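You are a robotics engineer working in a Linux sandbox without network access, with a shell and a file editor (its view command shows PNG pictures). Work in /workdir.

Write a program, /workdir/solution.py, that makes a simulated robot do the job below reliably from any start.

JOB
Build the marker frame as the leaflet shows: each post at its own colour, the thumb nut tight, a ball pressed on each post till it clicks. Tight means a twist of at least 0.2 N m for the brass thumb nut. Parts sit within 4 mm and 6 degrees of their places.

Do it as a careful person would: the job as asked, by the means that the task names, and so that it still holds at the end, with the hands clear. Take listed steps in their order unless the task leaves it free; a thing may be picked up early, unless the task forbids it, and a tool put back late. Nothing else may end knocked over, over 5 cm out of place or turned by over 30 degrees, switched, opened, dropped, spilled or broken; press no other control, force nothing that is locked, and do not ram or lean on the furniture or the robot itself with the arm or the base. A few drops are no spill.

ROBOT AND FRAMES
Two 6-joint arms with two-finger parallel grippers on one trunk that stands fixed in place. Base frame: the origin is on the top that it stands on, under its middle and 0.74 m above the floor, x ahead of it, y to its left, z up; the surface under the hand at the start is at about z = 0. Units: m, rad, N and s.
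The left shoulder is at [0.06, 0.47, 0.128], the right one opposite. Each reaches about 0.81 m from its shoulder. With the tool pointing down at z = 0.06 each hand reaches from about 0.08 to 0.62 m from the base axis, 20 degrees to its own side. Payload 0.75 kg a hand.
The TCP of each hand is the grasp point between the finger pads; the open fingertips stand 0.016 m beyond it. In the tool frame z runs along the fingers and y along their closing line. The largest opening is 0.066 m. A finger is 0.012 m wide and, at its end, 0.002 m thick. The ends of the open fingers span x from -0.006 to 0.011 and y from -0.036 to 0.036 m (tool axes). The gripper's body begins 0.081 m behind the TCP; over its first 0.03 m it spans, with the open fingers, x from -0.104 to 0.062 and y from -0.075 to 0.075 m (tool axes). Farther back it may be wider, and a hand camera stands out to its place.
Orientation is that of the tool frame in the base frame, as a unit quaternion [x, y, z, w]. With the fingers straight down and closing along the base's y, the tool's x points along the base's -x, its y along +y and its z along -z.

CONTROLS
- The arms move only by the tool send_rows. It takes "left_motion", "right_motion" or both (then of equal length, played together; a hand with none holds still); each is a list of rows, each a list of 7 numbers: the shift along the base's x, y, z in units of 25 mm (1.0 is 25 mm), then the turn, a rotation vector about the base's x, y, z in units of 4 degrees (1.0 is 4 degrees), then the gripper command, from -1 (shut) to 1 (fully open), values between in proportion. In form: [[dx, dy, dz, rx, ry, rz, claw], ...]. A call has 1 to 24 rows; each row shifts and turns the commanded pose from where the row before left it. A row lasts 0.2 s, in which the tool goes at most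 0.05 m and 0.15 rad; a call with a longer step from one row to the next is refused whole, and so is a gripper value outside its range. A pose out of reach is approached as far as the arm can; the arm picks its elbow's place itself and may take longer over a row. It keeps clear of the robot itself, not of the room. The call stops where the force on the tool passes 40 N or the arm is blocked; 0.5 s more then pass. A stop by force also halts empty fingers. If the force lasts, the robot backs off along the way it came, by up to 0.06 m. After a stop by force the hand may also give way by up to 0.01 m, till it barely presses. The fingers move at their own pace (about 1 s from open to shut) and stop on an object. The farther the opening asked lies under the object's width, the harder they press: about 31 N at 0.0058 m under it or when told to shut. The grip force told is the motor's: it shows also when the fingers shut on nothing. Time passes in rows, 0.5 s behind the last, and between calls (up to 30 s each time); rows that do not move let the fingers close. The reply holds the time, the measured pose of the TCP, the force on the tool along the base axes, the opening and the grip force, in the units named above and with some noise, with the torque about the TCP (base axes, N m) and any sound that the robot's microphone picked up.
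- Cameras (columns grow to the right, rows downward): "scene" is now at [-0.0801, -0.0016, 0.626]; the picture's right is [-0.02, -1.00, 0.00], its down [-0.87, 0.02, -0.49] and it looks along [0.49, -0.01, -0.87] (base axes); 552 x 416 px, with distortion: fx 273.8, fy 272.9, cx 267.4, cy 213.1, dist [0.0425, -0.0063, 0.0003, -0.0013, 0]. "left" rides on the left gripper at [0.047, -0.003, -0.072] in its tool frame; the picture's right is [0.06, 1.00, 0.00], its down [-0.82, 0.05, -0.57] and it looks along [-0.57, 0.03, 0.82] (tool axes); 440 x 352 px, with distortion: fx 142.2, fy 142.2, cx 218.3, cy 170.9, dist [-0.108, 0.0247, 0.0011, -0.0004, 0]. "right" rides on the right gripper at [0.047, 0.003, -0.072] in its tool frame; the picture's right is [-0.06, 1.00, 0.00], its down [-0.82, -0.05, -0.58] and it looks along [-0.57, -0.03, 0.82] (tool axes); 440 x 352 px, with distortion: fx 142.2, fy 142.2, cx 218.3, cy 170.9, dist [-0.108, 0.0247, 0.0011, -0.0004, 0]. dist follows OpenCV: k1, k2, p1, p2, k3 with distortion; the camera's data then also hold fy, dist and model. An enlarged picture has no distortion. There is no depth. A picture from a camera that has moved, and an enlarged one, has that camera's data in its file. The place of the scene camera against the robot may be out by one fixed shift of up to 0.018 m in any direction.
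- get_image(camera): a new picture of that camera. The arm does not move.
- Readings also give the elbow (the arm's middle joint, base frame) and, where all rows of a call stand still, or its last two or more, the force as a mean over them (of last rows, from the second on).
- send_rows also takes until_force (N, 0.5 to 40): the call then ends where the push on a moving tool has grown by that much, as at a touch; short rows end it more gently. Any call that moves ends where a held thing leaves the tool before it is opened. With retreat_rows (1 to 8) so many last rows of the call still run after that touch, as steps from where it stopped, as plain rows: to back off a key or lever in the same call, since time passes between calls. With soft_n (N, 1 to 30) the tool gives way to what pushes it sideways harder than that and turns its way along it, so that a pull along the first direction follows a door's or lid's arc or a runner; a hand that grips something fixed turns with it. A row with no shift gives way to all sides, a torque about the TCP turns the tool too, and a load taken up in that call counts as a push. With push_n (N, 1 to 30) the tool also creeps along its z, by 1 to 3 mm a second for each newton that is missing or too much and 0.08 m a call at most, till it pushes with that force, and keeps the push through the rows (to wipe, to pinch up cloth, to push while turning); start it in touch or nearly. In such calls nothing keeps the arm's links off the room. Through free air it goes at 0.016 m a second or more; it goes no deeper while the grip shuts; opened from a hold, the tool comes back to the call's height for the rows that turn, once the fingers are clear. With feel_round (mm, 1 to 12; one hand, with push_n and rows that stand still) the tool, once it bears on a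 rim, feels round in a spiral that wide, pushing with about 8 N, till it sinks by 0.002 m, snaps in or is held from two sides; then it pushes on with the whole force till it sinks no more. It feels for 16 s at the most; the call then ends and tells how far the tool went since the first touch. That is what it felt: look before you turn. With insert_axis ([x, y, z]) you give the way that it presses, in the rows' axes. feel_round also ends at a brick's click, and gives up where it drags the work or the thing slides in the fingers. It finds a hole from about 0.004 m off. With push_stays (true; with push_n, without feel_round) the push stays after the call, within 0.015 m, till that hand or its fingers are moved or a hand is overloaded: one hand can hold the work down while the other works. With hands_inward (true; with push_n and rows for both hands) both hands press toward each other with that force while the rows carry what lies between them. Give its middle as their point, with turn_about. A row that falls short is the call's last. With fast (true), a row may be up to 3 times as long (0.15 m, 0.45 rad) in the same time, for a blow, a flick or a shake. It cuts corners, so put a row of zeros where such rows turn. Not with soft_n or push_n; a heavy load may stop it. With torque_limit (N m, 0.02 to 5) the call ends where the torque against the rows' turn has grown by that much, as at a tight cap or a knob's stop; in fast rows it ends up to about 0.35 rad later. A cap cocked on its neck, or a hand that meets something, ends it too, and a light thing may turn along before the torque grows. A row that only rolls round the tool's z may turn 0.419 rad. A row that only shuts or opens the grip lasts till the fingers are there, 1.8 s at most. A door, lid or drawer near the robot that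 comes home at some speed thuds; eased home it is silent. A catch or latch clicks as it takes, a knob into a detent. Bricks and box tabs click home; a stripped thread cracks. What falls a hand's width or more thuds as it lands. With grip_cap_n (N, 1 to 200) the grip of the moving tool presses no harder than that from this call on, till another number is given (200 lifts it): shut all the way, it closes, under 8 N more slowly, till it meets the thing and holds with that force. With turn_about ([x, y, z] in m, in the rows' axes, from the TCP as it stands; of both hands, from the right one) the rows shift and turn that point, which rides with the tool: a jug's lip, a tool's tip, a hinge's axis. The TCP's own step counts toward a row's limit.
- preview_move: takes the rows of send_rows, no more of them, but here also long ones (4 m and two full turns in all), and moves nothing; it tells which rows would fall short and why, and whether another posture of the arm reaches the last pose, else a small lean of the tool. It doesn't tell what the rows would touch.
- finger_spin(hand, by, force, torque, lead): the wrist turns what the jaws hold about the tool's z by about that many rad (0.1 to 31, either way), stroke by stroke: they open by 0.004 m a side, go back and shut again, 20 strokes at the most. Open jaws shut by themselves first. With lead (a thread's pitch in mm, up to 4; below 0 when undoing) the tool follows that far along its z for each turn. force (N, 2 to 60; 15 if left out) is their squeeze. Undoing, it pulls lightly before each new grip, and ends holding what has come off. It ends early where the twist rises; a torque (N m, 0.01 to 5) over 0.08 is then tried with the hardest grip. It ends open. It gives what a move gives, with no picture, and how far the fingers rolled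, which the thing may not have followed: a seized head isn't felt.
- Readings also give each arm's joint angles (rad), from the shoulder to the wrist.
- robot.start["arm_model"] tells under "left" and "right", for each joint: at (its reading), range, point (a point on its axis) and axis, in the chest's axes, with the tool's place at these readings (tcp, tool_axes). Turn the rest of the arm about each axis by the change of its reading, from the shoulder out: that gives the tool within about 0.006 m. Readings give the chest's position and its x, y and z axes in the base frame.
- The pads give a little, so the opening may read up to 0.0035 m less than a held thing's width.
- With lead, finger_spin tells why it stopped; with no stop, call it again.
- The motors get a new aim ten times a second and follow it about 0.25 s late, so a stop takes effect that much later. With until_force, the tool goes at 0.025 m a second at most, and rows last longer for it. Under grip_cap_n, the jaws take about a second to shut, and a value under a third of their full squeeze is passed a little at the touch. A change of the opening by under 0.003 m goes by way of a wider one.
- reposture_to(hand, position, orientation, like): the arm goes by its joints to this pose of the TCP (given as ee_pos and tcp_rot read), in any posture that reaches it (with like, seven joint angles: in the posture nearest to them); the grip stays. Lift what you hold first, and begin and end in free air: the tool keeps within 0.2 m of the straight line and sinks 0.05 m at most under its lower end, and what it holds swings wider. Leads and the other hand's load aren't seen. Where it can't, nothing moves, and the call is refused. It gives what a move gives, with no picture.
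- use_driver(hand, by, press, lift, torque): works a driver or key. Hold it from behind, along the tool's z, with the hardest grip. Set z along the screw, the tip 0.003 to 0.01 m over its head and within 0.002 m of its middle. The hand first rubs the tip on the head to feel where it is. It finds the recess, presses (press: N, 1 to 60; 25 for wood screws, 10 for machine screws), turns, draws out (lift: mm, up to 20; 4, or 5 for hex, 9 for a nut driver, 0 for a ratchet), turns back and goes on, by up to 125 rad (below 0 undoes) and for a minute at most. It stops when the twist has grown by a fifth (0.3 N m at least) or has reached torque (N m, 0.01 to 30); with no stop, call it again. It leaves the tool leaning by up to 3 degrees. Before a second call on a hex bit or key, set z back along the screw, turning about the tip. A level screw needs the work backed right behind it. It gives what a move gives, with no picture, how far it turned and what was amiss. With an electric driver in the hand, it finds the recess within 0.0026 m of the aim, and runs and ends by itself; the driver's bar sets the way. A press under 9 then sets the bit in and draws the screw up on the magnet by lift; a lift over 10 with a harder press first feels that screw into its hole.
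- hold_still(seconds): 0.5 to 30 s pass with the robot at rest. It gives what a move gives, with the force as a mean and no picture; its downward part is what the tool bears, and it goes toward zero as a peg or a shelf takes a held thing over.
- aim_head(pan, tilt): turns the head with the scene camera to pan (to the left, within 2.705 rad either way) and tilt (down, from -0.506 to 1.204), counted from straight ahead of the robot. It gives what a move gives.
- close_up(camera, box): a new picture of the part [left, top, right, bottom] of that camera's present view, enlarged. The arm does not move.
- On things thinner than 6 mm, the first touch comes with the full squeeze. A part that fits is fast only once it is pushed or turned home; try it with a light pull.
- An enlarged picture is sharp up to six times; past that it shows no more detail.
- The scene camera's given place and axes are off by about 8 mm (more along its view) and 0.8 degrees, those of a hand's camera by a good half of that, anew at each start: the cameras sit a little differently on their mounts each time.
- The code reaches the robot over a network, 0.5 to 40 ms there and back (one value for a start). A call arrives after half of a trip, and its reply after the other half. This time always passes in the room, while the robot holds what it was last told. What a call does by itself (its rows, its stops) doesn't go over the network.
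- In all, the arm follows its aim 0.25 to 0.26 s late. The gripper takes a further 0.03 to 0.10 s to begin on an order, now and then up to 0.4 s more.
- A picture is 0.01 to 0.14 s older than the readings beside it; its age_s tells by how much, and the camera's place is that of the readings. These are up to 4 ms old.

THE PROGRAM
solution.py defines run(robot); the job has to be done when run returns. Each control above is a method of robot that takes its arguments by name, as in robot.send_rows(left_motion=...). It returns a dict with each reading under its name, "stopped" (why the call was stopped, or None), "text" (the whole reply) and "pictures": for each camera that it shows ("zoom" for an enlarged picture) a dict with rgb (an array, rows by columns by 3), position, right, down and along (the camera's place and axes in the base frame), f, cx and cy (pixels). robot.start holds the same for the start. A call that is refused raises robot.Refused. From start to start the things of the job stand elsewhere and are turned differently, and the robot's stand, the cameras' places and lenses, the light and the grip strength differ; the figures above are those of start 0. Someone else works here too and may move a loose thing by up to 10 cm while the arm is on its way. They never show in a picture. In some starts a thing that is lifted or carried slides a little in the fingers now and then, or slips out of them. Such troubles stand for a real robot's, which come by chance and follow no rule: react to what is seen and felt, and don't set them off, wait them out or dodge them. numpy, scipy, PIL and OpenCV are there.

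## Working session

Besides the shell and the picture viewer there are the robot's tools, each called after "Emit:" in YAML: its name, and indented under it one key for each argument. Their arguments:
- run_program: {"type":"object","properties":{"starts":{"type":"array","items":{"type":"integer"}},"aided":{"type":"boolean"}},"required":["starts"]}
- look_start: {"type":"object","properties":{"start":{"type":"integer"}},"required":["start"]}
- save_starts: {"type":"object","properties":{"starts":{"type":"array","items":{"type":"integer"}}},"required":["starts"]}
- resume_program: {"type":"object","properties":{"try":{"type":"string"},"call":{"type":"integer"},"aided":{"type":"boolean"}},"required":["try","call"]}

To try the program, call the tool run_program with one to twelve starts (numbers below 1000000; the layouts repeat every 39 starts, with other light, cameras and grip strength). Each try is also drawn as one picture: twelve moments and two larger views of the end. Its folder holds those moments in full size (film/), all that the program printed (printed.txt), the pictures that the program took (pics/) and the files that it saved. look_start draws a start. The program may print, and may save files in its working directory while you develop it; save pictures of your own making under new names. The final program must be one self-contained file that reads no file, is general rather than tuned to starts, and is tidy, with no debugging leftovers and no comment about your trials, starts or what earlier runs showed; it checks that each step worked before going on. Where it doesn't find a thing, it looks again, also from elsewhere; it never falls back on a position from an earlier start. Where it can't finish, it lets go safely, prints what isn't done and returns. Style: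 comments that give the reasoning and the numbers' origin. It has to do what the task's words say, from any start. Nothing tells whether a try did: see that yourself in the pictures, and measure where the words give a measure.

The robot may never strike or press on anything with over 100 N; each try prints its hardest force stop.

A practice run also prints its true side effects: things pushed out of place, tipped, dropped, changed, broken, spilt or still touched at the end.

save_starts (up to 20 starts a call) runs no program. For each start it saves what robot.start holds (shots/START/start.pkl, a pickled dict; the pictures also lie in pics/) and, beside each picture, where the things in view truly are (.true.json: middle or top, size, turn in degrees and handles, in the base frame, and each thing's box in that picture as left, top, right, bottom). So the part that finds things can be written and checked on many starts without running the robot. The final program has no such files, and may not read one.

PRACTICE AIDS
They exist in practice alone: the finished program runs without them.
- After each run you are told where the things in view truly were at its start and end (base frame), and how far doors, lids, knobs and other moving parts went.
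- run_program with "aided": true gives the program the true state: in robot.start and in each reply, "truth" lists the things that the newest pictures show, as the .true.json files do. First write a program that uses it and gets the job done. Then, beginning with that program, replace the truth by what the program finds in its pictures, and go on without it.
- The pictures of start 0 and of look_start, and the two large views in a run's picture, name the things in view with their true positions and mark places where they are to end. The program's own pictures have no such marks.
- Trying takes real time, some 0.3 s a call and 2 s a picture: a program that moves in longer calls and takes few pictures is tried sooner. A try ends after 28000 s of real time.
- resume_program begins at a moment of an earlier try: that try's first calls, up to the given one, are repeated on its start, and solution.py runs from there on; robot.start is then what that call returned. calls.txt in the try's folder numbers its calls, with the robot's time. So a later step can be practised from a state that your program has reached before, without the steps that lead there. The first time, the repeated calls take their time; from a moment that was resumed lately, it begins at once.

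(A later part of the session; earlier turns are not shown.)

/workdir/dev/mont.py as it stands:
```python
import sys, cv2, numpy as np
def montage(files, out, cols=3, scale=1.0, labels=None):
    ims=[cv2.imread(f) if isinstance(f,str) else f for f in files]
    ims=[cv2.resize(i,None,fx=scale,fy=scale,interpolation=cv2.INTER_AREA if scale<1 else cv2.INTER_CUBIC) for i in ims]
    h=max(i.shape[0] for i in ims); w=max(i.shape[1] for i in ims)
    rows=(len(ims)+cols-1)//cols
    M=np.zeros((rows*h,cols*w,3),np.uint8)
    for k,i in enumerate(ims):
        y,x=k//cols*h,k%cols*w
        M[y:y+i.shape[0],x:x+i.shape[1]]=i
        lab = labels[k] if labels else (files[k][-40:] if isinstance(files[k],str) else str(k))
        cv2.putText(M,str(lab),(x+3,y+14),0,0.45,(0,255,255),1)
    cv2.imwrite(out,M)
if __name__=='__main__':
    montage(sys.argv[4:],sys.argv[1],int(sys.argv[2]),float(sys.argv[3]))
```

```bash
cd /workdir && cat src/g_survey.py dev/hook.py dev/tail_run.py dev/lib.py dev/ed.py dev/mk.sh
```

```text
# ---------------------------------------------------------- finding the things

SHARP = 1000  # focal length of the head's panorama: about 0.7 mm a pixel on the table
UPRIGHT = 0.1  # parts mostly stand upright: another way must fit better by this share


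def within_reach(points):
    return (np.abs(points[..., 0] - 0.24) < 0.33) & (np.abs(points[..., 1]) < 0.72)


class Head:
    def __init__(self, robot):
        self.robot, self.gains = robot, 1.0

    def aim(self, pan):
        self.robot.aim_head(pan=pan, tilt=1.13)  # sees from the mast's foot to past the arms' reach
        self.picture = self.robot.get_image(camera="scene")["pictures"]["scene"]
        self.camera = View(self.picture)

    def tiles(self):
        size = self.camera.size
        pixels = np.mgrid[0:size[0]:60j, 0:size[1]:60j].reshape(2, -1).T
        pixels = pixels[within_reach(self.camera.at_height(pixels, 0))]
        low, span = pixels.min(0), np.ptp(pixels, axis=0)
        counts = np.int32(span / size * SHARP / self.camera.focal + 0.7)
        for cell in np.ndindex(*counts):
            corners = low + (cell + np.array([[0], [1]])) * span / counts
            if np.all((pixels > corners[0]) & (pixels < corners[1]), axis=1).any():
                box = np.clip(corners + [[-4], [4]], 0, size).astype(int).ravel().tolist()
                yield self.robot.close_up(camera="scene", box=box)["pictures"]["zoom"]

    def look(self):
        """The table in one sharp picture, pieced together from close-ups."""
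        zoom = SHARP / self.camera.focal[0]
        size, middle = np.int32(self.camera.size * zoom), self.camera.middle * zoom
        rgb = np.zeros((size[1], size[0], 3), np.uint8)
        for tile in self.tiles():
            scale = SHARP / tile["f"]
            shift = middle - 0.5 - scale * (np.array([tile["cx"], tile["cy"]]) - 0.5)
            cv2.warpAffine(np.uint8(tile["rgb"]), np.c_[scale * np.eye(2), shift], tuple(size), rgb,
                           cv2.INTER_LINEAR, cv2.BORDER_TRANSPARENT)
        view = View({**self.picture, "rgb": rgb, "f": SHARP, "fy": SHARP, "cx": middle[0],
                     "cy": middle[1], "dist": np.zeros(5)}, self.gains)
        view.frame = self.camera.frame
        return view


def white_balance(view, plate):
    """The gains under which the plate's white arrow has no colour cast."""
    arrow = apply(plate.frame, cloud((-68, -46), (-4, 4), (14.6, 14.6), 2))
    white = np.median(view.sample(view.project(arrow)), axis=0)
    return np.clip(white.mean() / (white + 1e-3), 0.85, 1.15)


def silhouette(view, things, but=()):
    """The pixels that the things cover, but for some solids, with 3 mm to spare."""
    mask = np.zeros(view.rgb.shape[:2], np.uint8)
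    for thing in things:
        for solid in thing.solids:
            if solid not in but:
                hull = cv2.convexHull(np.int32(view.project(apply(thing.frame, solid.corners))))
                cv2.fillConvexPoly(mask, hull, 1)
                cv2.polylines(mask, [hull], True, 1, int(6 * MM / view.pixel_size(thing.place)) + 1)
    return mask > 0


def opened(mask, radius, regrown=None):
    """What is left of a mask where a disc of that radius fits into it."""
    core = cv2.distanceTransform(np.uint8(mask), cv2.DIST_L2, 5) > radius
    return cv2.distanceTransform(np.uint8(~core), cv2.DIST_L2, 5) <= (regrown or radius)


def blobs(mask, least):
    """The pixels of each patch of a mask with at least so many, largest first."""
    count, labels, stats, _ = cv2.connectedComponentsWithStats(np.uint8(mask))
    for label in sorted(range(1, count), key=lambda label: -stats[label, 4]):
        x, y, width, height, area = stats[label]
        if area >= least:
            yield np.argwhere(labels[y:y + height, x:x + width] == label)[:, ::-1] + [x, y]


def rests(kind):
    """A part in all the ways that it can rest at the origin, upright first."""
    return [part(kind, pose(turn=rot(EZ * yaw) @ rot(EY * angle * DEG))).resting(np.zeros(3))
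            for angle in RESTS[kind]
            for yaw in (YAWS[::1 if kind in POST_LENGTHS else 2] if angle % 180 else [0])]


def least_support(thing):
    """The share of its outline that has to show; a ball's shaded side melts into the mat."""
    return 0.4 if thing.kind == "ball" else 0.55


class Survey:
    """One view of the table from above, sorted by colour."""

    def __init__(self, view):
        self.view = view
        self.per_mm = MM / view.pixel_size(view.at_height(view.middle, 0))
        self.cells = view.project(Relief.ground())
        # The mat is the commonest colour; shadows change its brightness but not its tint.
        seen = view.inside(self.cells) & within_reach(Relief.ground())
        mat = np.median(view.sample(self.cells)[seen], axis=0)
        self.light = view.rgb.mean(2) / mat.mean()
        tint = view.rgb / (self.light[..., None] + 1e-3)
        alike = (norm(tint - mat) < 0.65 * norm(mat - mat.mean())) & (self.light > 0.25)
        _, labels, stats, _ = cv2.connectedComponentsWithStats(np.uint8(alike), connectivity=4)
        self.mat = alike & (stats[labels, 4] > (50 * self.per_mm) ** 2)

    def mask(self, colour):
        mask = (likeness(colour, self.view.rgb) > 0.4) & ~self.mat
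        if colour == "grey":  # half a ball's width sorts out rims, pins and blurred edges
            return opened(mask & (self.light > 0.6), 5 * self.per_mm)
        return opened(mask, 1.2 * self.per_mm)

    def blobs(self, mask, least=60):
        """Patches of at least so many square mm; the smallest, a short post, shows 200."""
        return [blob for blob in blobs(mask, least * self.per_mm ** 2)
                if within_reach(self.view.at_height(blob.mean(0), 0.02))]

    def by_marks(self, thing, known, reach, doubt):
        """Finds the plate or the bar, from red and yellow patches as far apart as its own."""
        red, yellow = (next(solid.centre for solid in thing.solids if solid.colour == paint)
                       for paint in ("red", "yellow"))
        spots = [[self.view.at_height(blob.mean(0), red[2]) for blob in
                  self.blobs(self.mask(paint) & ~silhouette(self.view, known[:1]))]
                 for paint in ("red", "yellow")]
        guesses = []
        for a, b in itertools.product(*spots):
            if abs(norm(a - b) - norm(red - yellow)) < reach * MM:
                yaw = np.arctan2(*(a - b)[1::-1]) - np.arctan2(*(red - yellow)[1::-1])
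                guesses += [thing.at(pose((a + b - turn @ (red + yellow)) / 2, turn))
                            for turn in (rot(EZ * (yaw + off * DEG)) for off in (-5, 0, 5))]
        if guesses:
            fit = locate([self.view], guesses, reach, 3, doubt, known)
            fit = Fit([self.view], fit.thing, doubt, known)
            if fit.support > 0.5:
                return fit.thing
        return None

    def boards(self):
        """The wooden rack (0.18 m long) and tray (0.21 m) that the parts come on."""
        ground = Relief.ground() + EZ * (RACK_TOP + TRAY_TOP) / 2 * MM
        hue, saturation, value = cv2.split(
            cv2.cvtColor(self.view.sample(self.view.project(ground)), cv2.COLOR_RGB2HSV))
        wood = (np.abs(hue - 40) < 18) & (np.abs(saturation - 0.3) < 0.17) & within_reach(ground)
        wood &= value > 0.85 * np.median(value[within_reach(ground)])
        wood = ~opened(~opened(wood, 1.5), 4)  # closes the gaps that the posts cut
        for cells in blobs(wood, 0.015 / Relief.CELL ** 2):
            middle, size, angle = cv2.minAreaRect(np.float32(cells[:, ::-1]))
            x, y = np.array(size) * Relief.CELL / MM / 2
            if max(x, y) < 120:
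                kind, top = ("rack", RACK_TOP) if max(x, y) < 98 else ("tray", TRAY_TOP)
                place = np.r_[np.array(middle) * Relief.CELL + Relief.CORNER, 0]
                yield Thing(kind, [box("wood", (-x, x), (-y, y), (0, top))],
                            pose(place, rot(EZ * angle * DEG)))

    def strange(self, known):
        return ~self.mat & ~silhouette(self.view, known)

    def clutter(self, known):
        """Heights for whatever else is there. Nothing is taken to be steeper than the
        leaflet on its stand, which rises 3 mm for each mm that it covers."""
        strange = cv2.remap(np.uint8(self.strange(known)), np.float32(self.cells), None,
                            cv2.INTER_NEAREST, borderValue=1)
        depth = cv2.distanceTransform(np.uint8(opened(strange, 3)), cv2.DIST_L2, 5) * Relief.CELL
        return np.minimum(3 * depth, 0.3)

    def parts(self, known, floors):
        """The small parts that account for patches of their colours which nothing known does."""
        # The leaflet and the furniture have such patches too, but well within something bulky.
        found, bulky = [], opened(self.strange(known), 20 * self.per_mm, 36 * self.per_mm)
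        for colour, kinds in (("red", ["red"]), ("blue", ["blue"]), ("green", ["level"]),
                              ("brass", ["yellow", "nut"]), ("grey", ["ball"])):
            mask = self.mask(colour)
            mask &= ~silhouette(self.view, known + found, but=[floor.solids[0] for floor in floors])
            least = 220 if colour == "grey" else 60  # grey is common: half a ball has to show
            patches = self.blobs(mask, least)
            while patches:
                patch = patches.pop(0)
                if bulky[patch[:, 1], patch[:, 0]].mean() > 0.9:
                    continue
                fit = self.explain(patch, kinds, floors, known + found)
                rest = np.zeros_like(mask)
                rest[patch[:, 1], patch[:, 0]] = True
                rest &= ~silhouette(self.view, [fit.thing])
                if fit.support > least_support(fit.thing) and rest.sum() < 0.65 * len(patch):
                    found.append(fit.thing)
                    patches = self.blobs(rest, least) + patches
        return found

    def explain(self, blob, kinds, floors, known):
        """The best fit to a patch among all the ways that those kinds of part can rest."""
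        reach, fits = min(0.6 * norm(blob - blob.mean(0)).max() / self.per_mm + 2, 30), []
        for kind in kinds:
            guesses = [self.grounded(thing, blob.mean(0), floors) for thing in rests(kind)]
            if kind in POST_LENGTHS:
                # In one view, a post in the rack looks like one that lies pointing away.
                fit = locate([self.view], guesses[:1], reach, 2, doubts(2, 1, 2, 1), known)
                if fit.support > least_support(fit.thing) and fit.thing.place[2] > 2 * MM:
                    return fit
            fits.append(locate([self.view], guesses, reach, 2, doubts(2, 1, 3, 6), known, favour=UPRIGHT))
        return max(fits, key=lambda fit: fit.merit)

    def grounded(self, thing, pixel, floors):
        """The thing with its middle on a pixel's ray, resting on the highest floor that is there."""
        middle = apply(thing.frame, thing.solids[0].centre)
        for floor in sorted(floors, key=lambda floor: -floor.top):
            racked = floor.kind == "rack" and thing.kind in POST_LENGTHS and not tilt(thing.frame)
            spot = self.view.at_height(pixel, floor.top - racked * RACK_HOLES * MM + middle[2])
            if floor.hit(spot + EZ, -EZ[None])[0] < np.inf:
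                return thing.at(shifted(thing.frame, spot - middle))
        return thing.at(shifted(thing.frame, self.view.at_height(pixel, middle[2]) - middle))


class Table:
    """All that is known of the things on the table."""

    def __init__(self, body):
        self.body, self.plate, self.built = body, None, []
        self.boards, self.loose = [], []
        self.clutter = np.zeros(Relief.SHAPE, np.float32)

    def site(self, but=None):
        """The plate with all that is built on it, as one thing."""
        added = [Offset(solid, step.seat)
                 for step in self.built if step is not but for solid in SOLIDS[step.kind]]
        return Thing("plate", SOLIDS["plate"] + added, self.plate)

    def seated(self, step):
        return part(step.kind, self.plate @ pose(step.seat))

    def things(self, but=None):
        site = [] if self.plate is None else [self.site()]
        return [thing for thing in site + self.boards + self.loose + self.body if thing is not but]

    def relief(self, but=None):
        return Relief(self.things(but), self.clutter)

    def update(self, view):
        """Takes in the head's view: checks what was known, and finds what was not."""
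        survey, doubt = Survey(view), doubts(3, 0.5, 0.2, 2)
        fit = Fit([view], self.site().at(flat(self.plate)), doubt)
        site = fit.thing if fit.support > 0.5 else survey.by_marks(fit.thing, [], 42, doubt)
        if not site:
            raise Setback("the plate is not to be seen")
        self.plate, self.boards = flat(site.frame), list(survey.boards())
        self.loose = [thing for thing in self.loose if
                      locate([view], [thing], 4, 2, doubts(1.5, 1, 2, 2), self.things(thing)).support
                      > least_support(thing)]
        self.discover(survey)
        self.clutter = survey.clutter(self.things())

    def discover(self, survey):
        if not any(known.kind == "bar" for known in self.loose + self.built):
            bar = survey.by_marks(part("bar", pose()), self.things(), 24, doubts(4, 8, 6, 3))
            self.loose += [bar] if bar else []
        deck = Thing("deck", SOLIDS["plate"][:1], self.plate)
        self.loose += survey.parts(self.things(), [deck, *self.boards])


import pickle,time,sys,traceback
np.set_printoptions(precision=1,suppress=True,linewidth=200)
U=doubts(1,1,1,1)
NAMES={'bubble level':'level','long red post':'red','marker ball':'ball','brass thumb nut':'nut','cross bar':'bar','medium blue post':'blue','short yellow post':'yellow','marker plate':'plate'}
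LOG=open('log.txt','w'); ST={'t':0,'n':0,'calls':0,'depth':0,'truth':None}
def log(*a): print('%4.0f #%d'%(ST['t'],ST['calls']),' '*ST['depth'],*a,file=LOG,flush=True)
def draw(view,things,others=(),scale=2):
    im=cv2.resize(np.uint8(np.clip(view.rgb[:,:,::-1],0,255)),None,fx=scale,fy=scale,interpolation=cv2.INTER_CUBIC)
    for t in things:
        o=Outline(view,t,[x for x in [*things,*others] if x is not t])
        if not len(o.points): continue
        o.search(4); off,w=o.match(np.zeros(len(o.points)),1.0)
        for p,a,b in zip(o.pixels,off,w):
            cv2.circle(im,tuple(np.int32(np.round(((p+.5)*scale-.5)*16))),16,(0,255,0) if b>.08 and abs(a)<1.2 else (255,0,255),-1,cv2.LINE_AA,4)
    return im
def save(tag,im):
    ST['n']+=1; cv2.imwrite('o%03d_%s.jpg'%(ST['n'],tag),im); return 'o%03d'%ST['n']
def brief(t): return '%s%s t%.0f'%(t.kind,np.int32(np.round(t.place*1000)),tilt(t.frame)/DEG)
def note(fit,views,guess,others,who):
    if who in ('take','check_hold','sight_seat','confirm','sight_plate','find_mount','inspect'):
        log(who,brief(fit.thing),'sup %.2f n %d'%(fit.support,fit.count),gap(guess.frame,guess.toward(fit.thing.frame).frame if guess.kind not in('plate','fingers') else fit.thing.frame)/U,save(who,np.hstack([draw(v,[fit.thing],others,1.5) for v in views])))
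_Fit,_locate=Fit,locate
def Fit(views,guess,doubt,others=()):
    f=_Fit(views,guess,doubt,others); who=sys._getframe(1).f_code.co_name
    if who=='check_hold': log('same sup %.2f n %d'%(f.support,f.count))
    else: note(f,views,guess,others,who)
    return f
def locate(views,guesses,reach,step,doubt,others=(),**k):
    f=_locate(views,guesses,reach,step,doubt,others,**k); note(f,views,guesses[0],others,sys._getframe(1).f_code.co_name); return f
class Spy:
    def __init__(s,r): s.r=r; s.start=r.start; s.Refused=r.Refused
    def __getattr__(s,n):
        def f(**k):
            r=getattr(s.r,n)(**k); ST['calls']+=1; ST['t']=r.get('time',ST['t']); ST['truth']=r.get('truth',ST['truth']); ST['last']=r
            extra=[l for l in r['text'].split('\n') if l.startswith(('heard','stopped','felt','feel'))]
            opt={a:b for a,b in k.items() if not a.endswith('motion') and a!='insert_axis'}
            if n=='send_rows' and (extra or opt):
                h='left' if 'left_motion' in k else 'right'; log(opt,'F',r[h+'_ft_force'],'T',r[h+'_wrist_torque'],'w',r[h+'_gripper_width'],extra)
            elif extra: log(n,extra)
            return r
        return f
def wrap(cls,name,after=None,before=None):
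    g=getattr(cls,name)
    def f(self,*a,**k):
        if before: before(self,*a)
        r=g(self,*a,**k)
        if after: after(self,r,*a)
        return r
    setattr(cls,name,f)
def _upd(t,r,view):
    log('survey',' '.join(brief(x) for x in t.things()[:-3]))
    im=draw(view,t.things()[:-3],(),1); m=np.argwhere(im.any(2)); im=im[m[:,0].min():m[:,0].max()]; log(save('survey',im))
wrap(Table,'update',_upd)
def snapshot(j,*a):
    t=j.table; idx=lambda s:[i for i,x in enumerate(j.steps) if x is s][0]
    pickle.dump(dict(start={k:v for k,v in ST['start'].items() if k not in('pictures','truth','text')},cam={s:{k:v for k,v in p.items() if k!='rgb'} for s,p in [*ST['start']['pictures'].items(),('head',j.head.picture)]},head=(j.head.camera.frame,j.head.gains),plate=t.plate,built=[idx(s) for s in t.built],loose=[(x.kind,x.frame) for x in t.loose],tight=j.tight,
      boards=[(b.kind,b.solids[0].corners,b.frame) for b in t.boards],clutter=np.uint8(t.clutter*500),
      arms=[{**{k:v for k,v in vars(a).items() if k not in('robot','camera','held')},'held':a.held and (a.held.kind,a.held.frame)} for a in j.arms]),open('s%04d.pkl'%ST['calls'],'wb'))
wrap(Job,'advance',None,snapshot)
wrap(Job,'plan',lambda j,m,step:log('PLAN',step.name,m.arm.side,'cost %.1f'%m.cost,brief(m.thing),'lean %.0f'%(np.arctan2(-m.held.axis[0],-m.held.axis[2])/DEG),'via '+brief(m.thing.at(m.rest)) if m.rest is not None else ''))
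wrap(Job,'drive_home',lambda j,r,arm,step,*a:log('home',r,gap(arm.load.toward(j.table.seated(step).frame).frame,arm.load.frame)/U),lambda j,arm,step,*a:log('mouth',gap(arm.load.toward(j.table.seated(step).frame).frame,arm.load.frame)/U,arm.upthrust))
wrap(Job,'take',lambda j,r,m:log('held w %.1f'%(m.arm.width*1000),gap(m.held.frame,m.held.toward(m.arm.held.frame).frame)/U))
_calibrate=calibrate
def calibrate(*a):
    r=_calibrate(*a); log('cal',r[1]*1000); return r
wrap(Job,'calibrate',lambda j,r:[log(a.side,a.offsets/DEG,gap(a.told_mount,a.mount)/U,a.gains*100) for a in j.arms])
_print=print
def print(*a,**k):
    if 'file' not in k: log('PRINT',*a)
    _print(*a,**k)
def run(robot):
    ST['start']=robot.start
    job=Job(Spy(robot))
    try: job.build()
    except Exception: log(traceback.format_exc()); print(traceback.format_exc()[-300:])
    print("Not done:", len(job.remaining()))
import glob,pickle,sys,time
for _f in sorted(glob.glob('/workdir/src/[a-y]*.py')): exec(compile(open(_f).read(),_f,'exec'))
np.set_printoptions(precision=2,suppress=True,linewidth=200)
from mont import montage
def draw(view,things,others=(),scale=2,im=None):
    if im is None: im=cv2.resize(np.uint8(np.clip(view.rgb[:,:,::-1],0,255)),None,fx=scale,fy=scale,interpolation=cv2.INTER_CUBIC)
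    for t in things:
        o=Outline(view,t,[x for x in [*things,*others] if x is not t])
        if not len(o.points): continue
        o.search(4); off,w=o.match(np.zeros(len(o.points)),1.0)
        for p,a,b in zip(o.pixels,off,w):
            cv2.circle(im,tuple(np.int32(np.round(((p+.5)*scale-.5)*16))),int(max(16,scale*7)),(0,255,0) if b>.08 and abs(a)<1.2 else (255,0,255),-1,cv2.LINE_AA,4)
    return im
def refine(groups,build,P,free,doubt=doubts(5,5,5,5),iters=5,sig=1.0,others=None,reach=4,verbose=True):
    """groups: list of [views, frame]; joint refinement of size parameters."""
    P=dict(P)
    for it in range(iters):
        H=np.eye(len(free))/sig**2; b=np.zeros(len(free)); ss=[];sup=[]
        S0=build(P); Sd=[build({**P,k:P[k]+1e-4}) for k in free]
        for g in groups:
            for v in g[0]:
                if not hasattr(v,'m0'): v.m0=v.middle.copy()
                v.middle=v.m0+[P.get('ox',0),P.get('oy',0)]
            oth=g[2] if len(g)>2 else ()
            f=Fit(g[0],Thing('x',S0,g[1]),doubt,oth); g[1]=f.thing.frame; sup.append(f.support)
            A=[];B=[];r=[];W=[]
            for v in g[0]:
                o=Outline(v,Thing('x',S0,g[1]),oth); od=[Outline(v,Thing('x',S,g[1]),oth) for S in Sd]
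                if not len(o.points) or any(len(d.points)!=len(o.points) for d in od): continue
                o.search(reach); off,w=o.match(np.zeros(len(o.points)),reach/2.5 if it<2 else .8)
                J=np.array([np.sum((d.pixels-o.pixels)*o.normals,1)/1e-4 for d in od]).T
                for i,k in enumerate(('ox','oy')):
                    if k in free: J[:,free.index(k)]=o.normals[:,i]
                A.append(o.slopes(g[1][:3,3])*doubt);B.append(J);r.append(off);W.append(w)
            if not A: continue
            A,B,r,W=np.vstack(A),np.vstack(B),np.concatenate(r),np.concatenate(W)
            Ai=np.linalg.inv((A.T*W)@A+np.eye(6)); C=(B.T*W)@A
            H+=(B.T*W)@B-C@Ai@C.T; b+=(B.T*W)@r-C@Ai@((A.T*W)@r); ss.append(np.sqrt((W*r*r).sum()/W.sum()))
        for k,d in zip(free,np.linalg.solve(H,b)): P[k]+=d
    print('rms %.3f support %.2f min %.2f'%(np.mean(ss),np.mean(sup),np.min(sup)),' '.join('%s=%.2f(%.2f)'%(k,P[k],s*.4) for k,s in zip(free,np.sqrt(np.diag(np.linalg.inv(H))))))
    return P

import json
def loadpic(f):
    p=json.load(open(f[:-4]+'.json')); p['rgb']=cv2.imread(f)[:,:,::-1].copy(); return p
def truth(s):
    T=json.load(open(glob.glob(f'/workdir/shots/{s%39}/pics/*scene*.true.json')[0])); return T if isinstance(T,list) else T['things']
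U=doubts(1,1,1,1)
NAMES={'bubble level':'level','long red post':'red','marker ball':'ball','brass thumb nut':'nut','cross bar':'bar','medium blue post':'blue','short yellow post':'yellow','marker plate':'plate'}
MID={'level':9,'red':46,'blue':36,'yellow':26,'ball':-2.5,'nut':7,'bar':15,'plate':55}
def mid(t): return apply(t.frame,MID[t.kind]*MM*EZ+(t.kind=='bar')*.0187*EX)
def brief(t): return '%s%s t%.0f'%(t.kind,np.int32(np.round(t.place*1000)),tilt(t.frame)/DEG)
class Fake:
    def __init__(s,S): s.start={**S['start'],'pictures':{k:{**p,'rgb':np.zeros((352,440,3) if k in('left','right') else (416,552,3),np.uint8)} for k,p in S['cam'].items()}}
def restore(f):
    S=pickle.load(open(f,'rb')); r=Fake(S); j=Job.__new__(Job); j.arms=[Arm(r,s) for s in('left','right')]
    for a,d in zip(j.arms,S['arms']): vars(a).update(d); a.held=a.held and part(*a.held)
    j.steps=leaflet(); t=j.table=Table(robot_body([a.shoulder for a in j.arms])); t.plate=S['plate']; t.built=[j.steps[i] for i in S['built']]
    t.loose=[part(*x) for x in S['loose']]; t.boards=[Thing(k,[Prism('wood',c[:4]/MM,c[4:]/MM)],F) for k,c,F in S['boards']]; t.clutter=np.float32(S['clutter']/500); j.failed=[]; j.tight=S['tight']
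    return j
def pano(d):
    F,m=pickle.load(open(d+'/pano.pkl','rb')); rgb=cv2.imread(d+'/pano.png')[:,:,::-1]
    v=View(dict(rgb=rgb[:9,:9],f=SHARP,cx=m[0]+.5,cy=m[1]+.5,right=F[:3,0],down=F[:3,1],along=F[:3,2],position=F[:3,3])); v.rgb=np.float32(rgb); v.size=np.array(rgb.shape[1::-1]); return v
def score(s,T):
    tr=[t for t in truth(s) if t['name'] in NAMES]; p=tr[0]; M=pose([*p['centre'][:2],0],rot(EZ*p['yaw']*DEG))@inv(T.plate); left=list(T.loose); out=[]; worst=0
    for t in tr[1:]:
        k=NAMES[t['name']]; c=[x for x in left if x.kind==k and norm(apply(M,mid(x))-t['centre'])<.009]
        if not c: out.append('MISS %s%s'%(k,t['centre'])); continue
        left.remove(c[0]); worst=max(worst,norm(apply(M,mid(c[0]))-t['centre']))
        if abs(tilt(c[0].frame)/DEG-t['tilt'])>5: out.append('TILT %s true %d'%(brief(c[0]),t['tilt']))
    return 'worst %.1f '%(worst*1000)+'; '.join(out+['EXTRA '+brief(x) for x in left])
def crop(im):
    m=np.argwhere(im.any(2)); return im[m[:,0].min():m[:,0].max()]
def sub(p,a,b):
    p='/workdir/'+p; s=open(p).read(); assert s.count(a)==1,(p,s.count(a),a); open(p,'w').write(s.replace(a,b))
def between(p,a,b,new):
    p='/workdir/'+p; s=open(p).read(); i=s.index(a); k=s.index(b,i+1) if b else len(s); open(p,'w').write(s[:i]+new+s[k:])
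A,B,C,D,E,F,G,H,Z=['src/'+n+'.py' for n in 'a_geometry b_models c_vision d_arm e_planning f_calibration g_survey h_job z_main'.split()]
#!/bin/bash
# usage: mk.sh [tail files]  -> concatenates src into solution.py
cd /workdir
cat src/[a-y]*.py ${@:-src/z_main.py} > solution.py
python3 -c "import ast;ast.parse(open('/workdir/solution.py').read())"
```

```bash
cd /workdir && cut -c1-200 runs/014_start0/log.txt | sed -n 20,85p
```

```text
  77 #61  sight_plate plate[317  34   1] t0 sup 0.92 n 333 [ 0.1  0.  -0.1 -0.  -0.  -0. ] o014
  77 #61  cal [0.5 0.5 0.6 0.9 0.9 0.9]
  84 #65  sight_plate plate[313  37  -3] t1 sup 0.85 n 299 [-2.4 -2.4 -3.4  0.1 -1.1 -0.3] o015
  84 #65  sight_plate plate[313  37  -3] t1 sup 0.85 n 297 [-0.  0. -0.  0.  0.  0.] o016
  84 #65  cal [0.5 0.5 0.6 0.9 0.7 1.1 1.3]
  93 #71  sight_plate plate[312  38   0] t0 sup 0.97 n 383 [ 0.7  0.3 -0.  -0.  -0.1 -0.2] o017
  93 #71  sight_plate plate[312  37   0] t0 sup 0.96 n 379 [-0.1 -0.2  0.1 -0.   0.  -0. ] o018
  93 #71  cal [0.5 0.5 0.6 0.9 0.7 1.  1.4 0.3]
 101 #75  find_mount fingers[-4  1  5] t0 sup 1.00 n 98 [-0.6 -0.3  1.5 -0.2  0.1 -0.2] o019
 101 #75  cal [0.5 0.6 0.6 1.3 0.2 0.3 0.6 0.6]
 101 #83  left [ 0.9  0.3 -0.4 -1.5  2.4  3.7] [ 0.5  1.6 -7.7  0.4  0.  -0.3] [ 96.6  99.4 104.3]
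 101 #83  right [ 1.5  0.2  0.1 -3.8  0.  -0.5] [ 3.6  0.  -5.1  0.4  0.1  0.2] [ 96.9  99.4 104. ]
 101 #91  survey plate[308  35   0] t0 tray[ 271 -229    0] t0 rack[232 245   0] t0 rack[222 652   0] t0 bar[ 393 -290   -2] t0 red[257 320   4] t1 red[282 233   4] t0 blue[270 276   4] t1 blue[184 25
 101 #91  o020
 101 #91  PLAN bubble level left cost 3.3 level[408 227  -1] t0 lean 12 
 116 #97  take level[408 227  -2] t1 sup 0.97 n 85 [ 0.  -0.2 -1.1  0.6  0.8  0. ] o021
 118 #100  take level[408 227  -2] t1 sup 0.96 n 197 [ 0.2 -0.2 -0.6  0.5 -0.7 -0. ] o022
 125 #109  same sup 0.89 n 110
 125 #109  check_hold level[408 227  23] t1 sup 0.92 n 113 [ 0.1 -0.6  0.4 -0.7  0.3  0. ] o023
 125 #109  held w 22.5 [ 0.2 -0.2 -0.2  0.6 -0.3 -0.1]
 135 #116  same sup 0.83 n 105
 135 #116  check_hold level[370  31  35] t1 sup 0.85 n 110 [ 0.4  0.1  0.7  0.  -0.2 -0. ] o024
 135 #116  sight_seat plate[307  35   0] t1 sup 0.80 n 290 [-1.   0.1  0.1 -0.3  0.5  0. ] o025
 137 #120  same sup 0.84 n 109
 137 #120  check_hold level[370  31  22] t1 sup 0.87 n 116 [ 0.5  0.   0.8 -0.5 -0.4  0. ] o026
 137 #120  sight_seat plate[307  35   0] t0 sup 0.77 n 220 [-0.  -0.  -0.2  0.1 -0.1  0.1] o027
 143 #127  mouth [ 0.4 -0.8  4.6 -0.4 -0.2  0. ] 1.9
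 146 #128  {'push_n': 8} F [-2.7, 2.3, 8.3] T [0.16, 0.04, 0.0] w 0.0225 []
 162 #129  {'push_n': 9, 'feel_round': 4} F [7.6, -8.2, 9.4] T [0.11, -0.16, 0.05] w 0.0225 []
 165 #130  {'push_n': 1} F [8.1, -8.7, 4.9] T [0.02, -0.12, -0.02] w 0.0225 []
 165 #130  home True [-1.3  0.1 -0.7 -2.  -1.5  0. ]
 168 #135  sight_seat plate[307  35   0] t1 sup 0.79 n 300 [ 0.1 -0.  -0.  -0.2 -0.   0.1] o028
 168 #135  confirm level[369  30  14] t4 sup 0.69 n 62 [ 0.3  0.3  0.6 -1.2  3.3 -0. ] o029
 181 #147  survey plate[308  35   0] t0 tray[ 271 -229    0] t0 rack[232 245   0] t0 rack[221 652   0] t0 bar[ 393 -290   -2] t0 red[257 320   4] t1 red[282 233   4] t0 blue[270 276   4] t1 blue[184 2
 181 #147  o030
 181 #147  PLAN red post at (-75, 48) mm on the plate left cost 1.2 red[257 320   4] t1 lean -0 
 191 #151  take red[258 319  -5] t1 sup 0.65 n 34 [ 0.2 -1.2 -9.2 -1.1 -0.  -0. ] o031
 197 #158  take red[257 319  -2] t1 sup 0.66 n 91 [-0.5  0.1  3.3  1.   1.2 -0. ] o032
 204 #165  same sup 0.54 n 52
 204 #165  check_hold red[256 320  29] t1 sup 0.88 n 87 [ 0.1 -0.   4.6  0.3  0.  -0. ] o033
 204 #165  held w 8.7 [-0.7  0.  -4.8 -0.2  0.  -0. ]
 209 #169  same sup 0.85 n 82
 209 #169  check_hold red[239  91  48] t1 sup 0.90 n 86 [-0.  -0.1 -0.1  0.   0.1  0. ] o034
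 209 #169  sight_seat plate[307  34   0] t1 sup 0.86 n 234 [-0.9 -0.5  0.1 -0.4  0.4 -0.2] o035
 213 #176  same sup 0.85 n 84
 213 #176  check_hold red[236  91  35] t2 sup 0.86 n 86 [-0.8  1.4 -0.3  1.2  0.7 -0. ] o036
 213 #176  sight_seat plate[307  34   0] t1 sup 0.68 n 206 [ 0.2 -0.2  0.4 -0.4 -0.   0. ] o037
 219 #183  mouth [ 1.  -1.1 16.3 -0.2 -0.2  0. ] 2.9
 222 #184  {'push_n': 8} F [-0.4, -1.2, 12.9] T [0.36, 0.1, -0.03] w 0.0087 []
 224 #185  {'push_n': 1} F [-0.9, 0.4, 4.1] T [0.08, -0.07, 0.03] w 0.0087 []
 224 #185  home True [ 0.5 -1.5 -1.8 -0.3 -0.1  0. ]
 228 #190  sight_seat plate[307  34   0] t0 sup 0.82 n 254 [ 0.3 -0.  -0.7  0.3 -0.3  0.1] o038
 228 #190  confirm red[237  88  19] t0 sup 0.85 n 33 [-0.  -0.1  6.   0.2  0.  -0. ] o039
 228 #190  PRINT Setback: the red does not sit right
 237 #201  survey plate[308  35   0] t0 tray[ 271 -229    0] t0 rack[232 246   0] t0 rack[222 652   0] t0 bar[ 393 -290   -2] t0 red[282 233   4] t0 blue[270 276   4] t1 blue[184 251   4] t1 nut[ 241 
 237 #201  o040
 237 #201  PLAN red post at (-75, 48) mm on the plate left cost 1.1 red[237  88  19] t0 lean 12 
 250 #207  take red[236  89  14] t0 sup 0.93 n 57 [-0.3  0.9 -5.8  0.5  0.2 -0. ] o041
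 253 #210  take red[237  88  14] t0 sup 0.86 n 121 [ 0.4 -1.1  0.3 -0.8 -0.3  0. ] o042
 258 #215  same sup 0.78 n 77
 258 #215  check_hold red[235  92  37] t4 sup 0.85 n 83 [-1.   3.8 -0.7  4.7  1.  -0. ] o043
 258 #215  held w 8.5 [ 4.3  0.  -0.8 -0.2  4.8  0. ]
 261 #219  same sup 0.67 n 64
 261 #219  check_hold red[237  85  51] t3 sup 0.86 n 80 [-0.  -4.   0.5 -3.1  0.1  0. ] o044
 261 #219  sight_seat plate[307  34   0] t0 sup 0.88 n 503 [-0.8 -0.6  0.2 -0.2  0.1 -0.2] o045
 264 #224  same sup 0.87 n 85
```

```bash
cd /workdir/runs/014_start0 && python3 ../../dev/mont.py ../../view/a.png 3 0.7 o021* o023* o026* o029* o031* o033* o034* o036* o039*
```

```text
(no output)
```

View /workdir/view/a.png

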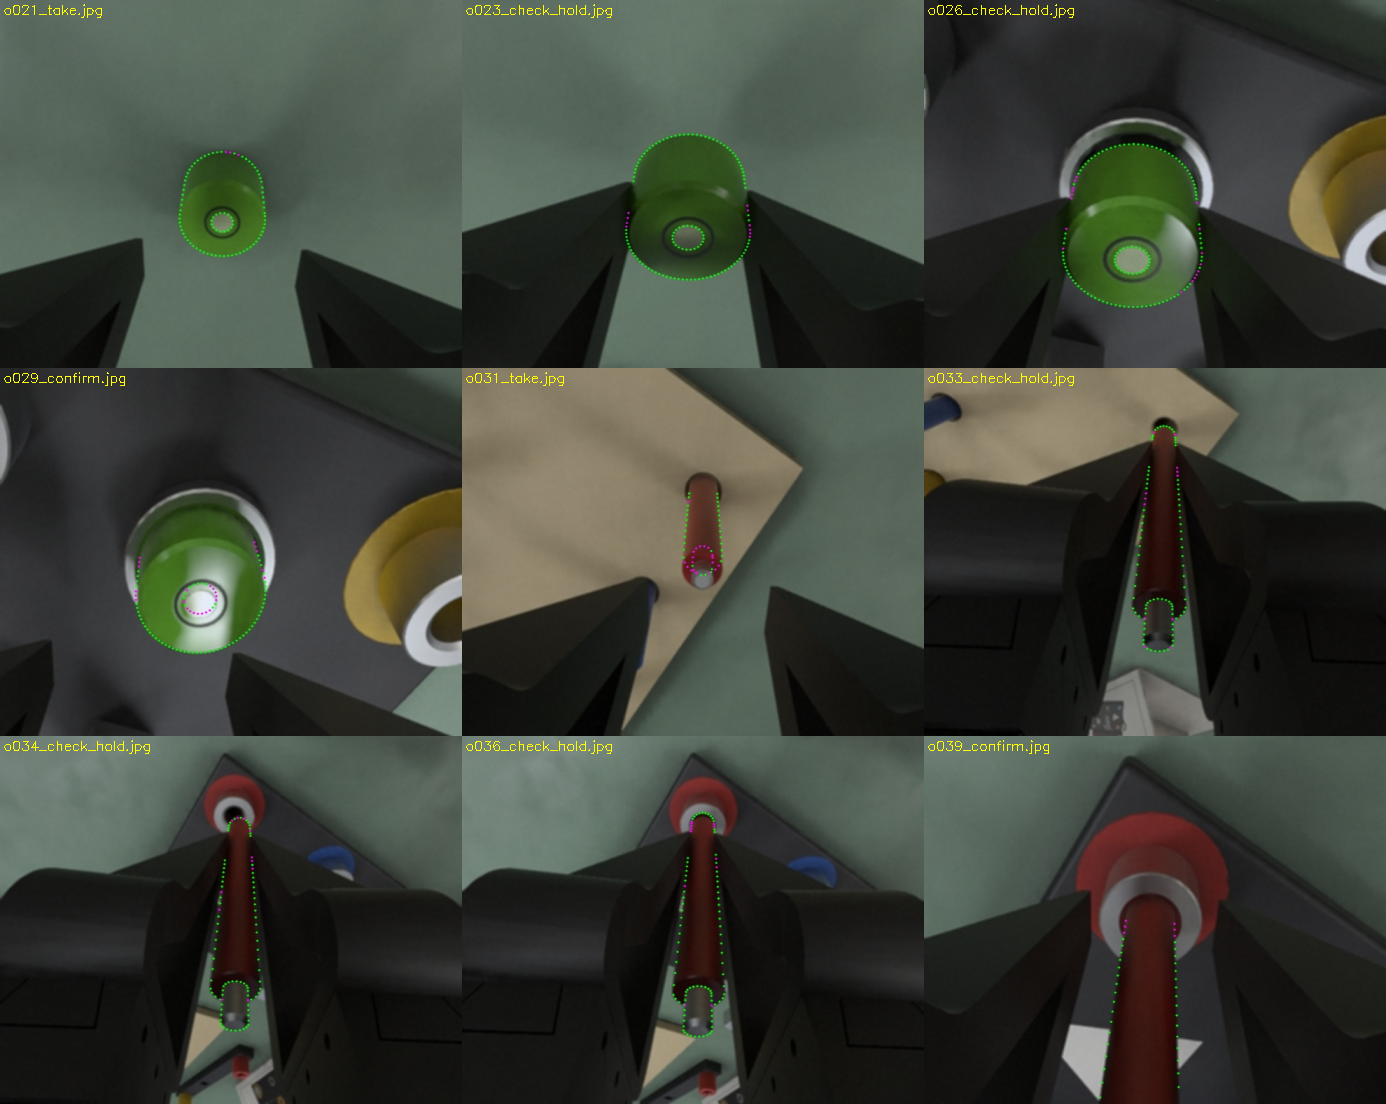

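```bash
cd /workdir && for s in 2 9 24; do echo == $s; grep -B3 "PRINT" runs/014_start$s/log.txt | grep -v "^--" | grep -v " o[0-9]*$" -c; grep -B2 "PRINT" runs/014_start$s/log.txt | grep -v survey | cut -c1-150 | grep -v "^--" | head -36; done
```

```text
== 2
25
 198 #195  sight_seat plate[289  45  -1] t0 sup 0.82 n 368 [-0.  -0.2 -0.2 -0.1 -0.3  0. ] o038
 198 #195  confirm red[345 115  19] t0 sup 0.90 n 36 [0.  0.  5.  0.1 0.1 0. ] o039
 198 #195  PRINT Setback: the red does not sit right
 368 #372  PLAN blue post at (-75, -48) mm on the plate left cost 1.3 blue[194 303   4] t0 lean 0 
 378 #377  take blue[194 303  -6] t2 sup 0.50 n 24 [ 0.6 -0.1 -9.6 -1.6 -1.7 -0. ] o071
 378 #377  PRINT Setback: the blue is not where it was seen
 436 #442  PLAN ball on the red post at (-75, 48) mm on the plate left cost 0.1 ball[109  26  17] t0 lean 12 
 451 #448  take ball[95 12 17] t0 sup 0.00 n 0 [-14. -14.  -0.   0.   0.   0.] o083
 451 #448  PRINT Setback: the ball is not where it was seen
 741 #734  PLAN thumb nut right cost 15.0 nut[ 198 -321   13] t88 lean 76 via nut[81 64  3] t22
 763 #739  take nut[ 200 -322   11] t84 sup 0.53 n 81 [ 2.1 -1.9 -2.  -3.8  0.3  0. ] o135
 763 #739  PRINT Setback: the nut is not where it was seen
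 876 #831  mouth [ 0.4 -1.5 12.4 -0.3 -0.4 -0. ] 3.6
 880 #833  {} F [2.6, -5.5, 2.4] T [0.16, 0.1, 0.05] w 0.0 ['stopped in row 7 (left hand): the held thing left the tool; the commanded pose is now the
 880 #833  PRINT Setback: the fingers have lost the nut
 894 #849  o149
 894 #849  PRINT Setback: no nut lies so that a hand can bring it to its place
 894 #861  o150
 894 #861  PRINT Setback: no nut lies so that a hand can bring it to its place
 894 #873  o151
 894 #873  PRINT Setback: no nut lies so that a hand can bring it to its place
 894 #885  o152
 894 #885  PRINT Setback: no nut lies so that a hand can bring it to its place
 894 #897  o153
 894 #897  PRINT Setback: no nut lies so that a hand can bring it to its place
 894 #909  o154
 894 #909  PRINT Setback: no nut lies so that a hand can bring it to its place
 894 #921  o155
 894 #921  PRINT Not done: 5
== 9
22
 196 #192  sight_seat plate[323 120   0] t0 sup 0.97 n 303 [-0.  -0.6  0.4 -0.  -0.2 -0.3] o038
 196 #192  confirm red[257 180  19] t0 sup 0.87 n 33 [ 0.1  0.   5.   0.6  0.3 -0. ] o039
 196 #192  PRINT Setback: the red does not sit right
 246 #245  sight_seat plate[323 120   0] t0 sup 0.98 n 355 [-0.5 -0.1 -0.1  0.   0.2 -0. ] o048
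 246 #245  confirm red[257 180  18] t0 sup 0.88 n 28 [ 0.1 -0.3  4.   0.5  0.3 -0. ] o049
 246 #245  PRINT Setback: the red does not sit right
 742 #717  PLAN cross bar left cost 3.5 bar[ 93 -16   0] t0 lean 12 
 756 #723  take bar[72  3  1] t0 sup 0.45 n 29 [-21.2  19.4   0.8   0.3  -0.1  -2.6] o140
 756 #723  PRINT Setback: the bar is not where it was seen
 768 #738  o141
 768 #738  PRINT Setback: no bar lies so that a hand can bring it to its place
 768 #749  o142
 768 #749  PRINT Setback: no bar lies so that a hand can bring it to its place
 768 #760  o143
 768 #760  PRINT Setback: no bar lies so that a hand can bring it to its place
 768 #771  o144
 768 #771  PRINT Setback: no bar lies so that a hand can bring it to its place
 768 #782  o145
 768 #782  PRINT Setback: no bar lies so that a hand can bring it to its place
 768 #793  o146
 768 #793  PRINT Setback: no bar lies so that a hand can bring it to its place
 768 #804  o147
 768 #804  PRINT Setback: no bar lies so that a hand can bring it to its place
 768 #815  o148
 768 #815  PRINT Not done: 6
== 24
18
 202 #188  sight_seat plate[205 245   1] t0 sup 0.80 n 386 [-0.1  0.1 -0.4 -0.   0.1 -0.1] o038
 202 #188  confirm red[234 329  20] t0 sup 0.85 n 35 [ 0.2  0.2  6.  -0.  -0.1  0. ] o039
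 202 #188  PRINT Setback: the red does not sit right
 210 #202  PLAN red post at (-75, 48) mm on the plate left cost 1.2 red[234 329  20] t0 lean -0 
 220 #207  take red[234 328  10] t2 sup 0.58 n 29 [ -0.4  -0.9 -10.2  -1.   -1.2   0. ] o041
 220 #207  PRINT Setback: the red lies otherwise than it seemed from afar
 265 #255  sight_seat plate[205 244   1] t0 sup 0.80 n 372 [ 0.2  0.2 -0.3  0.2  0.3  0.1] o050
 265 #255  confirm red[234 329  20] t0 sup 0.89 n 39 [-0.1  0.3  6.  -0.1 -0.3  0. ] o051
 265 #255  PRINT Setback: the red does not sit right
 313 #308  sight_seat plate[205 244   1] t0 sup 0.80 n 367 [ 0.1  0.  -0.3  0.1  0.1  0. ] o060
 313 #308  confirm red[234 329  20] t0 sup 0.86 n 37 [-0.   0.1  6.   0.  -0.1  0. ] o061
 313 #308  PRINT Setback: the red does not sit right
 361 #359  sight_seat plate[205 244   1] t0 sup 0.81 n 384 [-0.4  0.4 -0.3  0.2  0.1 -0.2] o070
 361 #359  confirm red[234 329  21] t1 sup 0.86 n 37 [ 0.2  0.2  7.  -0.2 -0.3  0. ] o071
 361 #359  PRINT Setback: the red does not sit right
 406 #406  sight_seat plate[205 245   1] t0 sup 0.81 n 374 [-0.2  0.3 -0.1  0.   0.2 -0. ] o080
 406 #406  confirm red[234 329  20] t0 sup 0.88 n 37 [ 0.2 -0.1  6.  -0.1 -0.4  0. ] o081
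 406 #406  PRINT Setback: the red does not sit right
 424 #425  take red[234 328  17] t2 sup 0.84 n 47 [-0.  -1.1 -3.2 -0.9 -1.1  0. ] o083
 428 #429  take red[234 328  16] t2 sup 0.53 n 72 [ 0.5  0.6 -0.7  0.2 -0.1  0. ] o084
 428 #429  PRINT Setback: the red has moved
 472 #473  sight_seat plate[205 244   1] t0 sup 0.81 n 395 [-0.2  0.1 -0.3  0.   0.   0. ] o093
 472 #473  confirm red[234 329  20] t0 sup 0.88 n 36 [ 0.3  0.1  6.   0.  -0.1  0. ] o094
 472 #473  PRINT Setback: the red does not sit right
 480 #487  o095
 480 #487  PRINT Not done: 14
```

```bash
cd /workdir && for s in 2 9; do echo == $s; grep -E "PLAN|mouth|home|feel_round|snap" runs/014_start$s/log.txt | cut -c1-170; done
```

```text
== 2
 100 #104  PLAN bubble level left cost 3.2 level[367 237  -1] t0 lean -0 
 137 #136  mouth [-0.3 -0.3  3.   0.2  0.1  0. ] 1.7
 142 #138  home True [ 0.3 -0.5 -1.1  0.1  0.   0. ]
 157 #158  PLAN red post at (-75, 48) mm on the plate left cost 1.2 red[290 274   4] t0 lean -0 
 189 #188  mouth [ 0.3  0.  15.9  0.1 -0.  -0. ] 4.3
 194 #190  home True [ 0.7 -1.1 -1.4 -0.2 -0.  -0. ]
 208 #210  PLAN red post at (-75, 48) mm on the plate left cost 1.1 red[345 115  19] t0 lean 12 
 242 #244  mouth [ 0.2 -0.2 16.9 -0.5 -0.4 -0. ] 3.5
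 247 #246  home True [ 1.9 -1.6 -1.7 -0.5 -0.5 -0. ]
 261 #266  PLAN blue post at (0, 48) mm on the plate left cost 1.2 blue[282 318   4] t0 lean 0 
 295 #297  mouth [ 0.   1.1 15.9 -0.2 -0.1  0. ] 5.2
 300 #299  home True [ 1.2  0.2 -1.6 -0.4 -0.1  0. ]
 314 #319  PLAN yellow post at (75, -48) mm on the plate left cost 1.2 yellow[202 258   4] t0 lean 0 
 348 #350  mouth [ 0.4 -0.4 14.8 -0.3 -0.  -0. ] 6.0
 353 #352  home True [ 0.6 -0.4 -2.  -0.3 -0.1 -0. ]
 368 #372  PLAN blue post at (-75, -48) mm on the plate left cost 1.3 blue[194 303   4] t0 lean 0 
 386 #392  PLAN blue post at (-75, -48) mm on the plate left cost 2.4 blue[193 303   4] t0 lean -0 
 417 #420  mouth [ 0.2  0.4 16.  -0.2 -0.1  0. ] 3.3
 422 #422  home True [ 0.3 -1.1 -2.3 -0.4 -0.3  0. ]
 436 #442  PLAN ball on the red post at (-75, 48) mm on the plate left cost 0.1 ball[109  26  17] t0 lean 12 
 462 #463  PLAN ball on the red post at (-75, 48) mm on the plate left cost 0.1 ball[148 -22  17] t0 lean 12 
 505 #502  mouth [ 0.9 -1.4  7.1 -0.1 -0.1 -0. ] 4.1
 507 #503  {'push_n': 8} F [1.3, -1.7, 10.0] T [0.04, 0.04, -0.03] w 0.0229 ['heard: snap']
 510 #504  home True [ 2.  -1.  -0.6 -0.3 -0.4 -0. ]
 522 #523  PLAN ball on the blue post at (0, 48) mm on the plate right cost 0.2 ball[ 273 -133   28] t0 lean 12 
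 555 #552  mouth [-0.3 -0.8  2.2 -0.1  0.1 -0. ] 2.5
 558 #553  {'push_n': 8} F [3.0, 6.2, 9.3] T [-0.21, 0.09, -0.03] w 0.0229 ['heard: snap']
 560 #554  home True [ 1.3  0.1  0.1  0.6 -0.3  0. ]
 574 #574  PLAN ball on the yellow post at (75, -48) mm on the plate right cost 0.2 ball[ 270 -183   28] t1 lean 12 
 606 #603  mouth [-0.7 -0.1  2.8  0.2 -0.1  0. ] 1.7
 609 #604  {'push_n': 8} F [0.7, 0.5, 9.0] T [0.1, -0.13, 0.04] w 0.0226 ['heard: snap']
 611 #605  home True [ 0.4  0.1 -0.3  0.3 -0.1  0. ]
 625 #624  PLAN ball on the blue post at (-75, -48) mm on the plate right cost 0.7 ball[ 267 -233   28] t1 lean 21 
 664 #657  mouth [-0.2  0.4  4.  -0.1  0.1 -0. ] 0.3
 666 #658  {'push_n': 8} F [2.7, 10.7, 8.0] T [-0.28, 0.02, -0.02] w 0.0229 ['heard: snap']
 669 #659  home True [ 1.4  1.6 -0.5  2.1 -0.7  0. ]
 684 #679  PLAN cross bar right cost 3.9 bar[ 417 -181   -2] t0 lean -0 
 722 #712  mouth [ 0.7 -0.2 20.9 -0.  -0.1 -0.1] 0.9
 727 #714  home True [ 0.4  1.6 -0.1  1.1 -0.5  0.3]
 741 #734  PLAN thumb nut right cost 15.0 nut[ 198 -321   13] t88 lean 76 via nut[81 64  3] t22
 776 #755  PLAN thumb nut right cost 17.4 nut[ 198 -321   13] t89 lean -67 via nut[80 64  3] t22
 834 #794  PLAN thumb nut left cost 3.2 nut[79 66  0] t0 lean 0 
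 876 #831  mouth [ 0.4 -1.5 12.4 -0.3 -0.4 -0. ] 3.6
== 9
 100 #102  PLAN bubble level left cost 3.3 level[251 498  -1] t0 lean -12 
 139 #136  mouth [-0.5  0.8  4.1  0.2  0.   0. ] 5.9
 144 #138  home True [ 0.2  0.4  0.6  0.   0.2 -0. ]
 157 #157  PLAN red post at (-75, 48) mm on the plate left cost 1.2 red[257 308   4] t1 lean 0 
 188 #185  mouth [-0.  -0.8 14.2  0.1  0.3 -0. ] 3.2
 192 #187  home True [ 0.7 -1.6 -1.7 -0.3  0.   0. ]
 205 #206  PLAN red post at (-75, 48) mm on the plate left cost 1.1 red[257 180  19] t0 lean 12 
 238 #238  mouth [-0.4  0.2 16.8 -0.1 -0.2  0. ] 3.0
 242 #240  home True [ 0.2 -0.8 -0.3 -0.3 -0.3  0. ]
 255 #259  PLAN red post at (-75, 48) mm on the plate left cost 1.1 red[257 180  18] t0 lean 12 
 282 #283  mouth [-0.4  0.  14.6  0.1  0.2 -0. ] 3.0
 288 #285  home True [ 1.1 -0.8 -1.6 -0.3 -0.1 -0. ]
 301 #304  PLAN blue post at (0, 48) mm on the plate left cost 1.3 blue[261 353   4] t1 lean 0 
 333 #335  mouth [-0.8  0.7 15.9 -0.1  0.1 -0. ] 5.0
 338 #337  home True [-0.6 -1.  -1.9 -0.3  0.1  0. ]
 352 #356  PLAN yellow post at (75, -48) mm on the plate left cost 1.7 yellow[164 313   4] t1 lean 12 
 391 #384  mouth [-0.5  1.4 14.7 -0.2 -0.  -0. ] 2.0
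 396 #386  home True [ 0.9 -1.3 -5.1 -0.4 -0.5  0. ]
 410 #405  PLAN blue post at (-75, -48) mm on the plate left cost 2.1 blue[171 361   4] t1 lean -12 
 443 #435  mouth [-0.3 -0.1 15.3 -0.1 -0.  -0. ] 2.8
 448 #437  home True [-0.1 -0.9 -1.3 -0.3 -0.1  0. ]
 462 #456  PLAN ball on the red post at (-75, 48) mm on the plate left cost 0.1 ball[300 -10  28] t1 lean 12 
 496 #484  mouth [-0.5  0.8  3.3  0.2 -0.   0. ] 3.8
 498 #485  {'push_n': 8} F [1.2, -0.7, 9.6] T [0.01, -0.09, -0.04] w 0.0231 ['heard: snap']
 501 #486  home True [ 0.1 -0.1  0.1 -0.1 -0.1  0. ]
 513 #505  PLAN ball on the blue post at (0, 48) mm on the plate left cost 0.1 ball[298 -59  28] t1 lean 11 
 549 #534  mouth [ 0.3 -0.3  4.7 -0.1 -0.1  0. ] 3.1
 558 #538  home False [ 0.1  1.8  0.3  0.  -0.1  0. ]
 566 #549  mouth [-0.1 -0.   4.1 -0.1 -0.1  0. ] 4.0
 568 #550  {'push_n': 8} F [-0.1, 0.9, 8.9] T [-0.04, -0.02, -0.02] w 0.0231 ['heard: snap']
 571 #551  home True [ 0.7 -0.7  0.2 -0.3 -0.4  0. ]
 582 #569  PLAN ball on the yellow post at (75, -48) mm on the plate left cost 0.2 ball[185  83  17] t0 lean 12 
 622 #606  mouth [ 0.6  0.8  4.5  0.3 -0.2  0. ] 2.9
 624 #607  {'push_n': 8} F [0.4, 0.1, 9.3] T [0.05, 0.03, -0.02] w 0.0227 ['heard: snap']
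 627 #608  home True [ 0.3 -1.  -0.4 -0.2 -0.5  0. ]
 641 #627  PLAN ball on the blue post at (-75, -48) mm on the plate left cost 0.2 ball[ 115 -116   17] t0 lean 22 
 675 #654  mouth [ 0.5  0.5  4.8  0.  -0.1  0. ] 2.7
 678 #655  {'push_n': 8} F [-0.2, -1.0, 10.8] T [0.17, 0.0, -0.03] w 0.0227 ['heard: snap']
 680 #656  home True [ 0.4 -1.3  0.3 -0.4 -0.4  0. ]
 693 #674  PLAN cross bar right cost 12.1 bar[ 378 -104    7] t8 lean -7 via bar[ 93 -16   0] t0
 742 #717  PLAN cross bar left cost 3.5 bar[ 93 -16   0] t0 lean 12 
```

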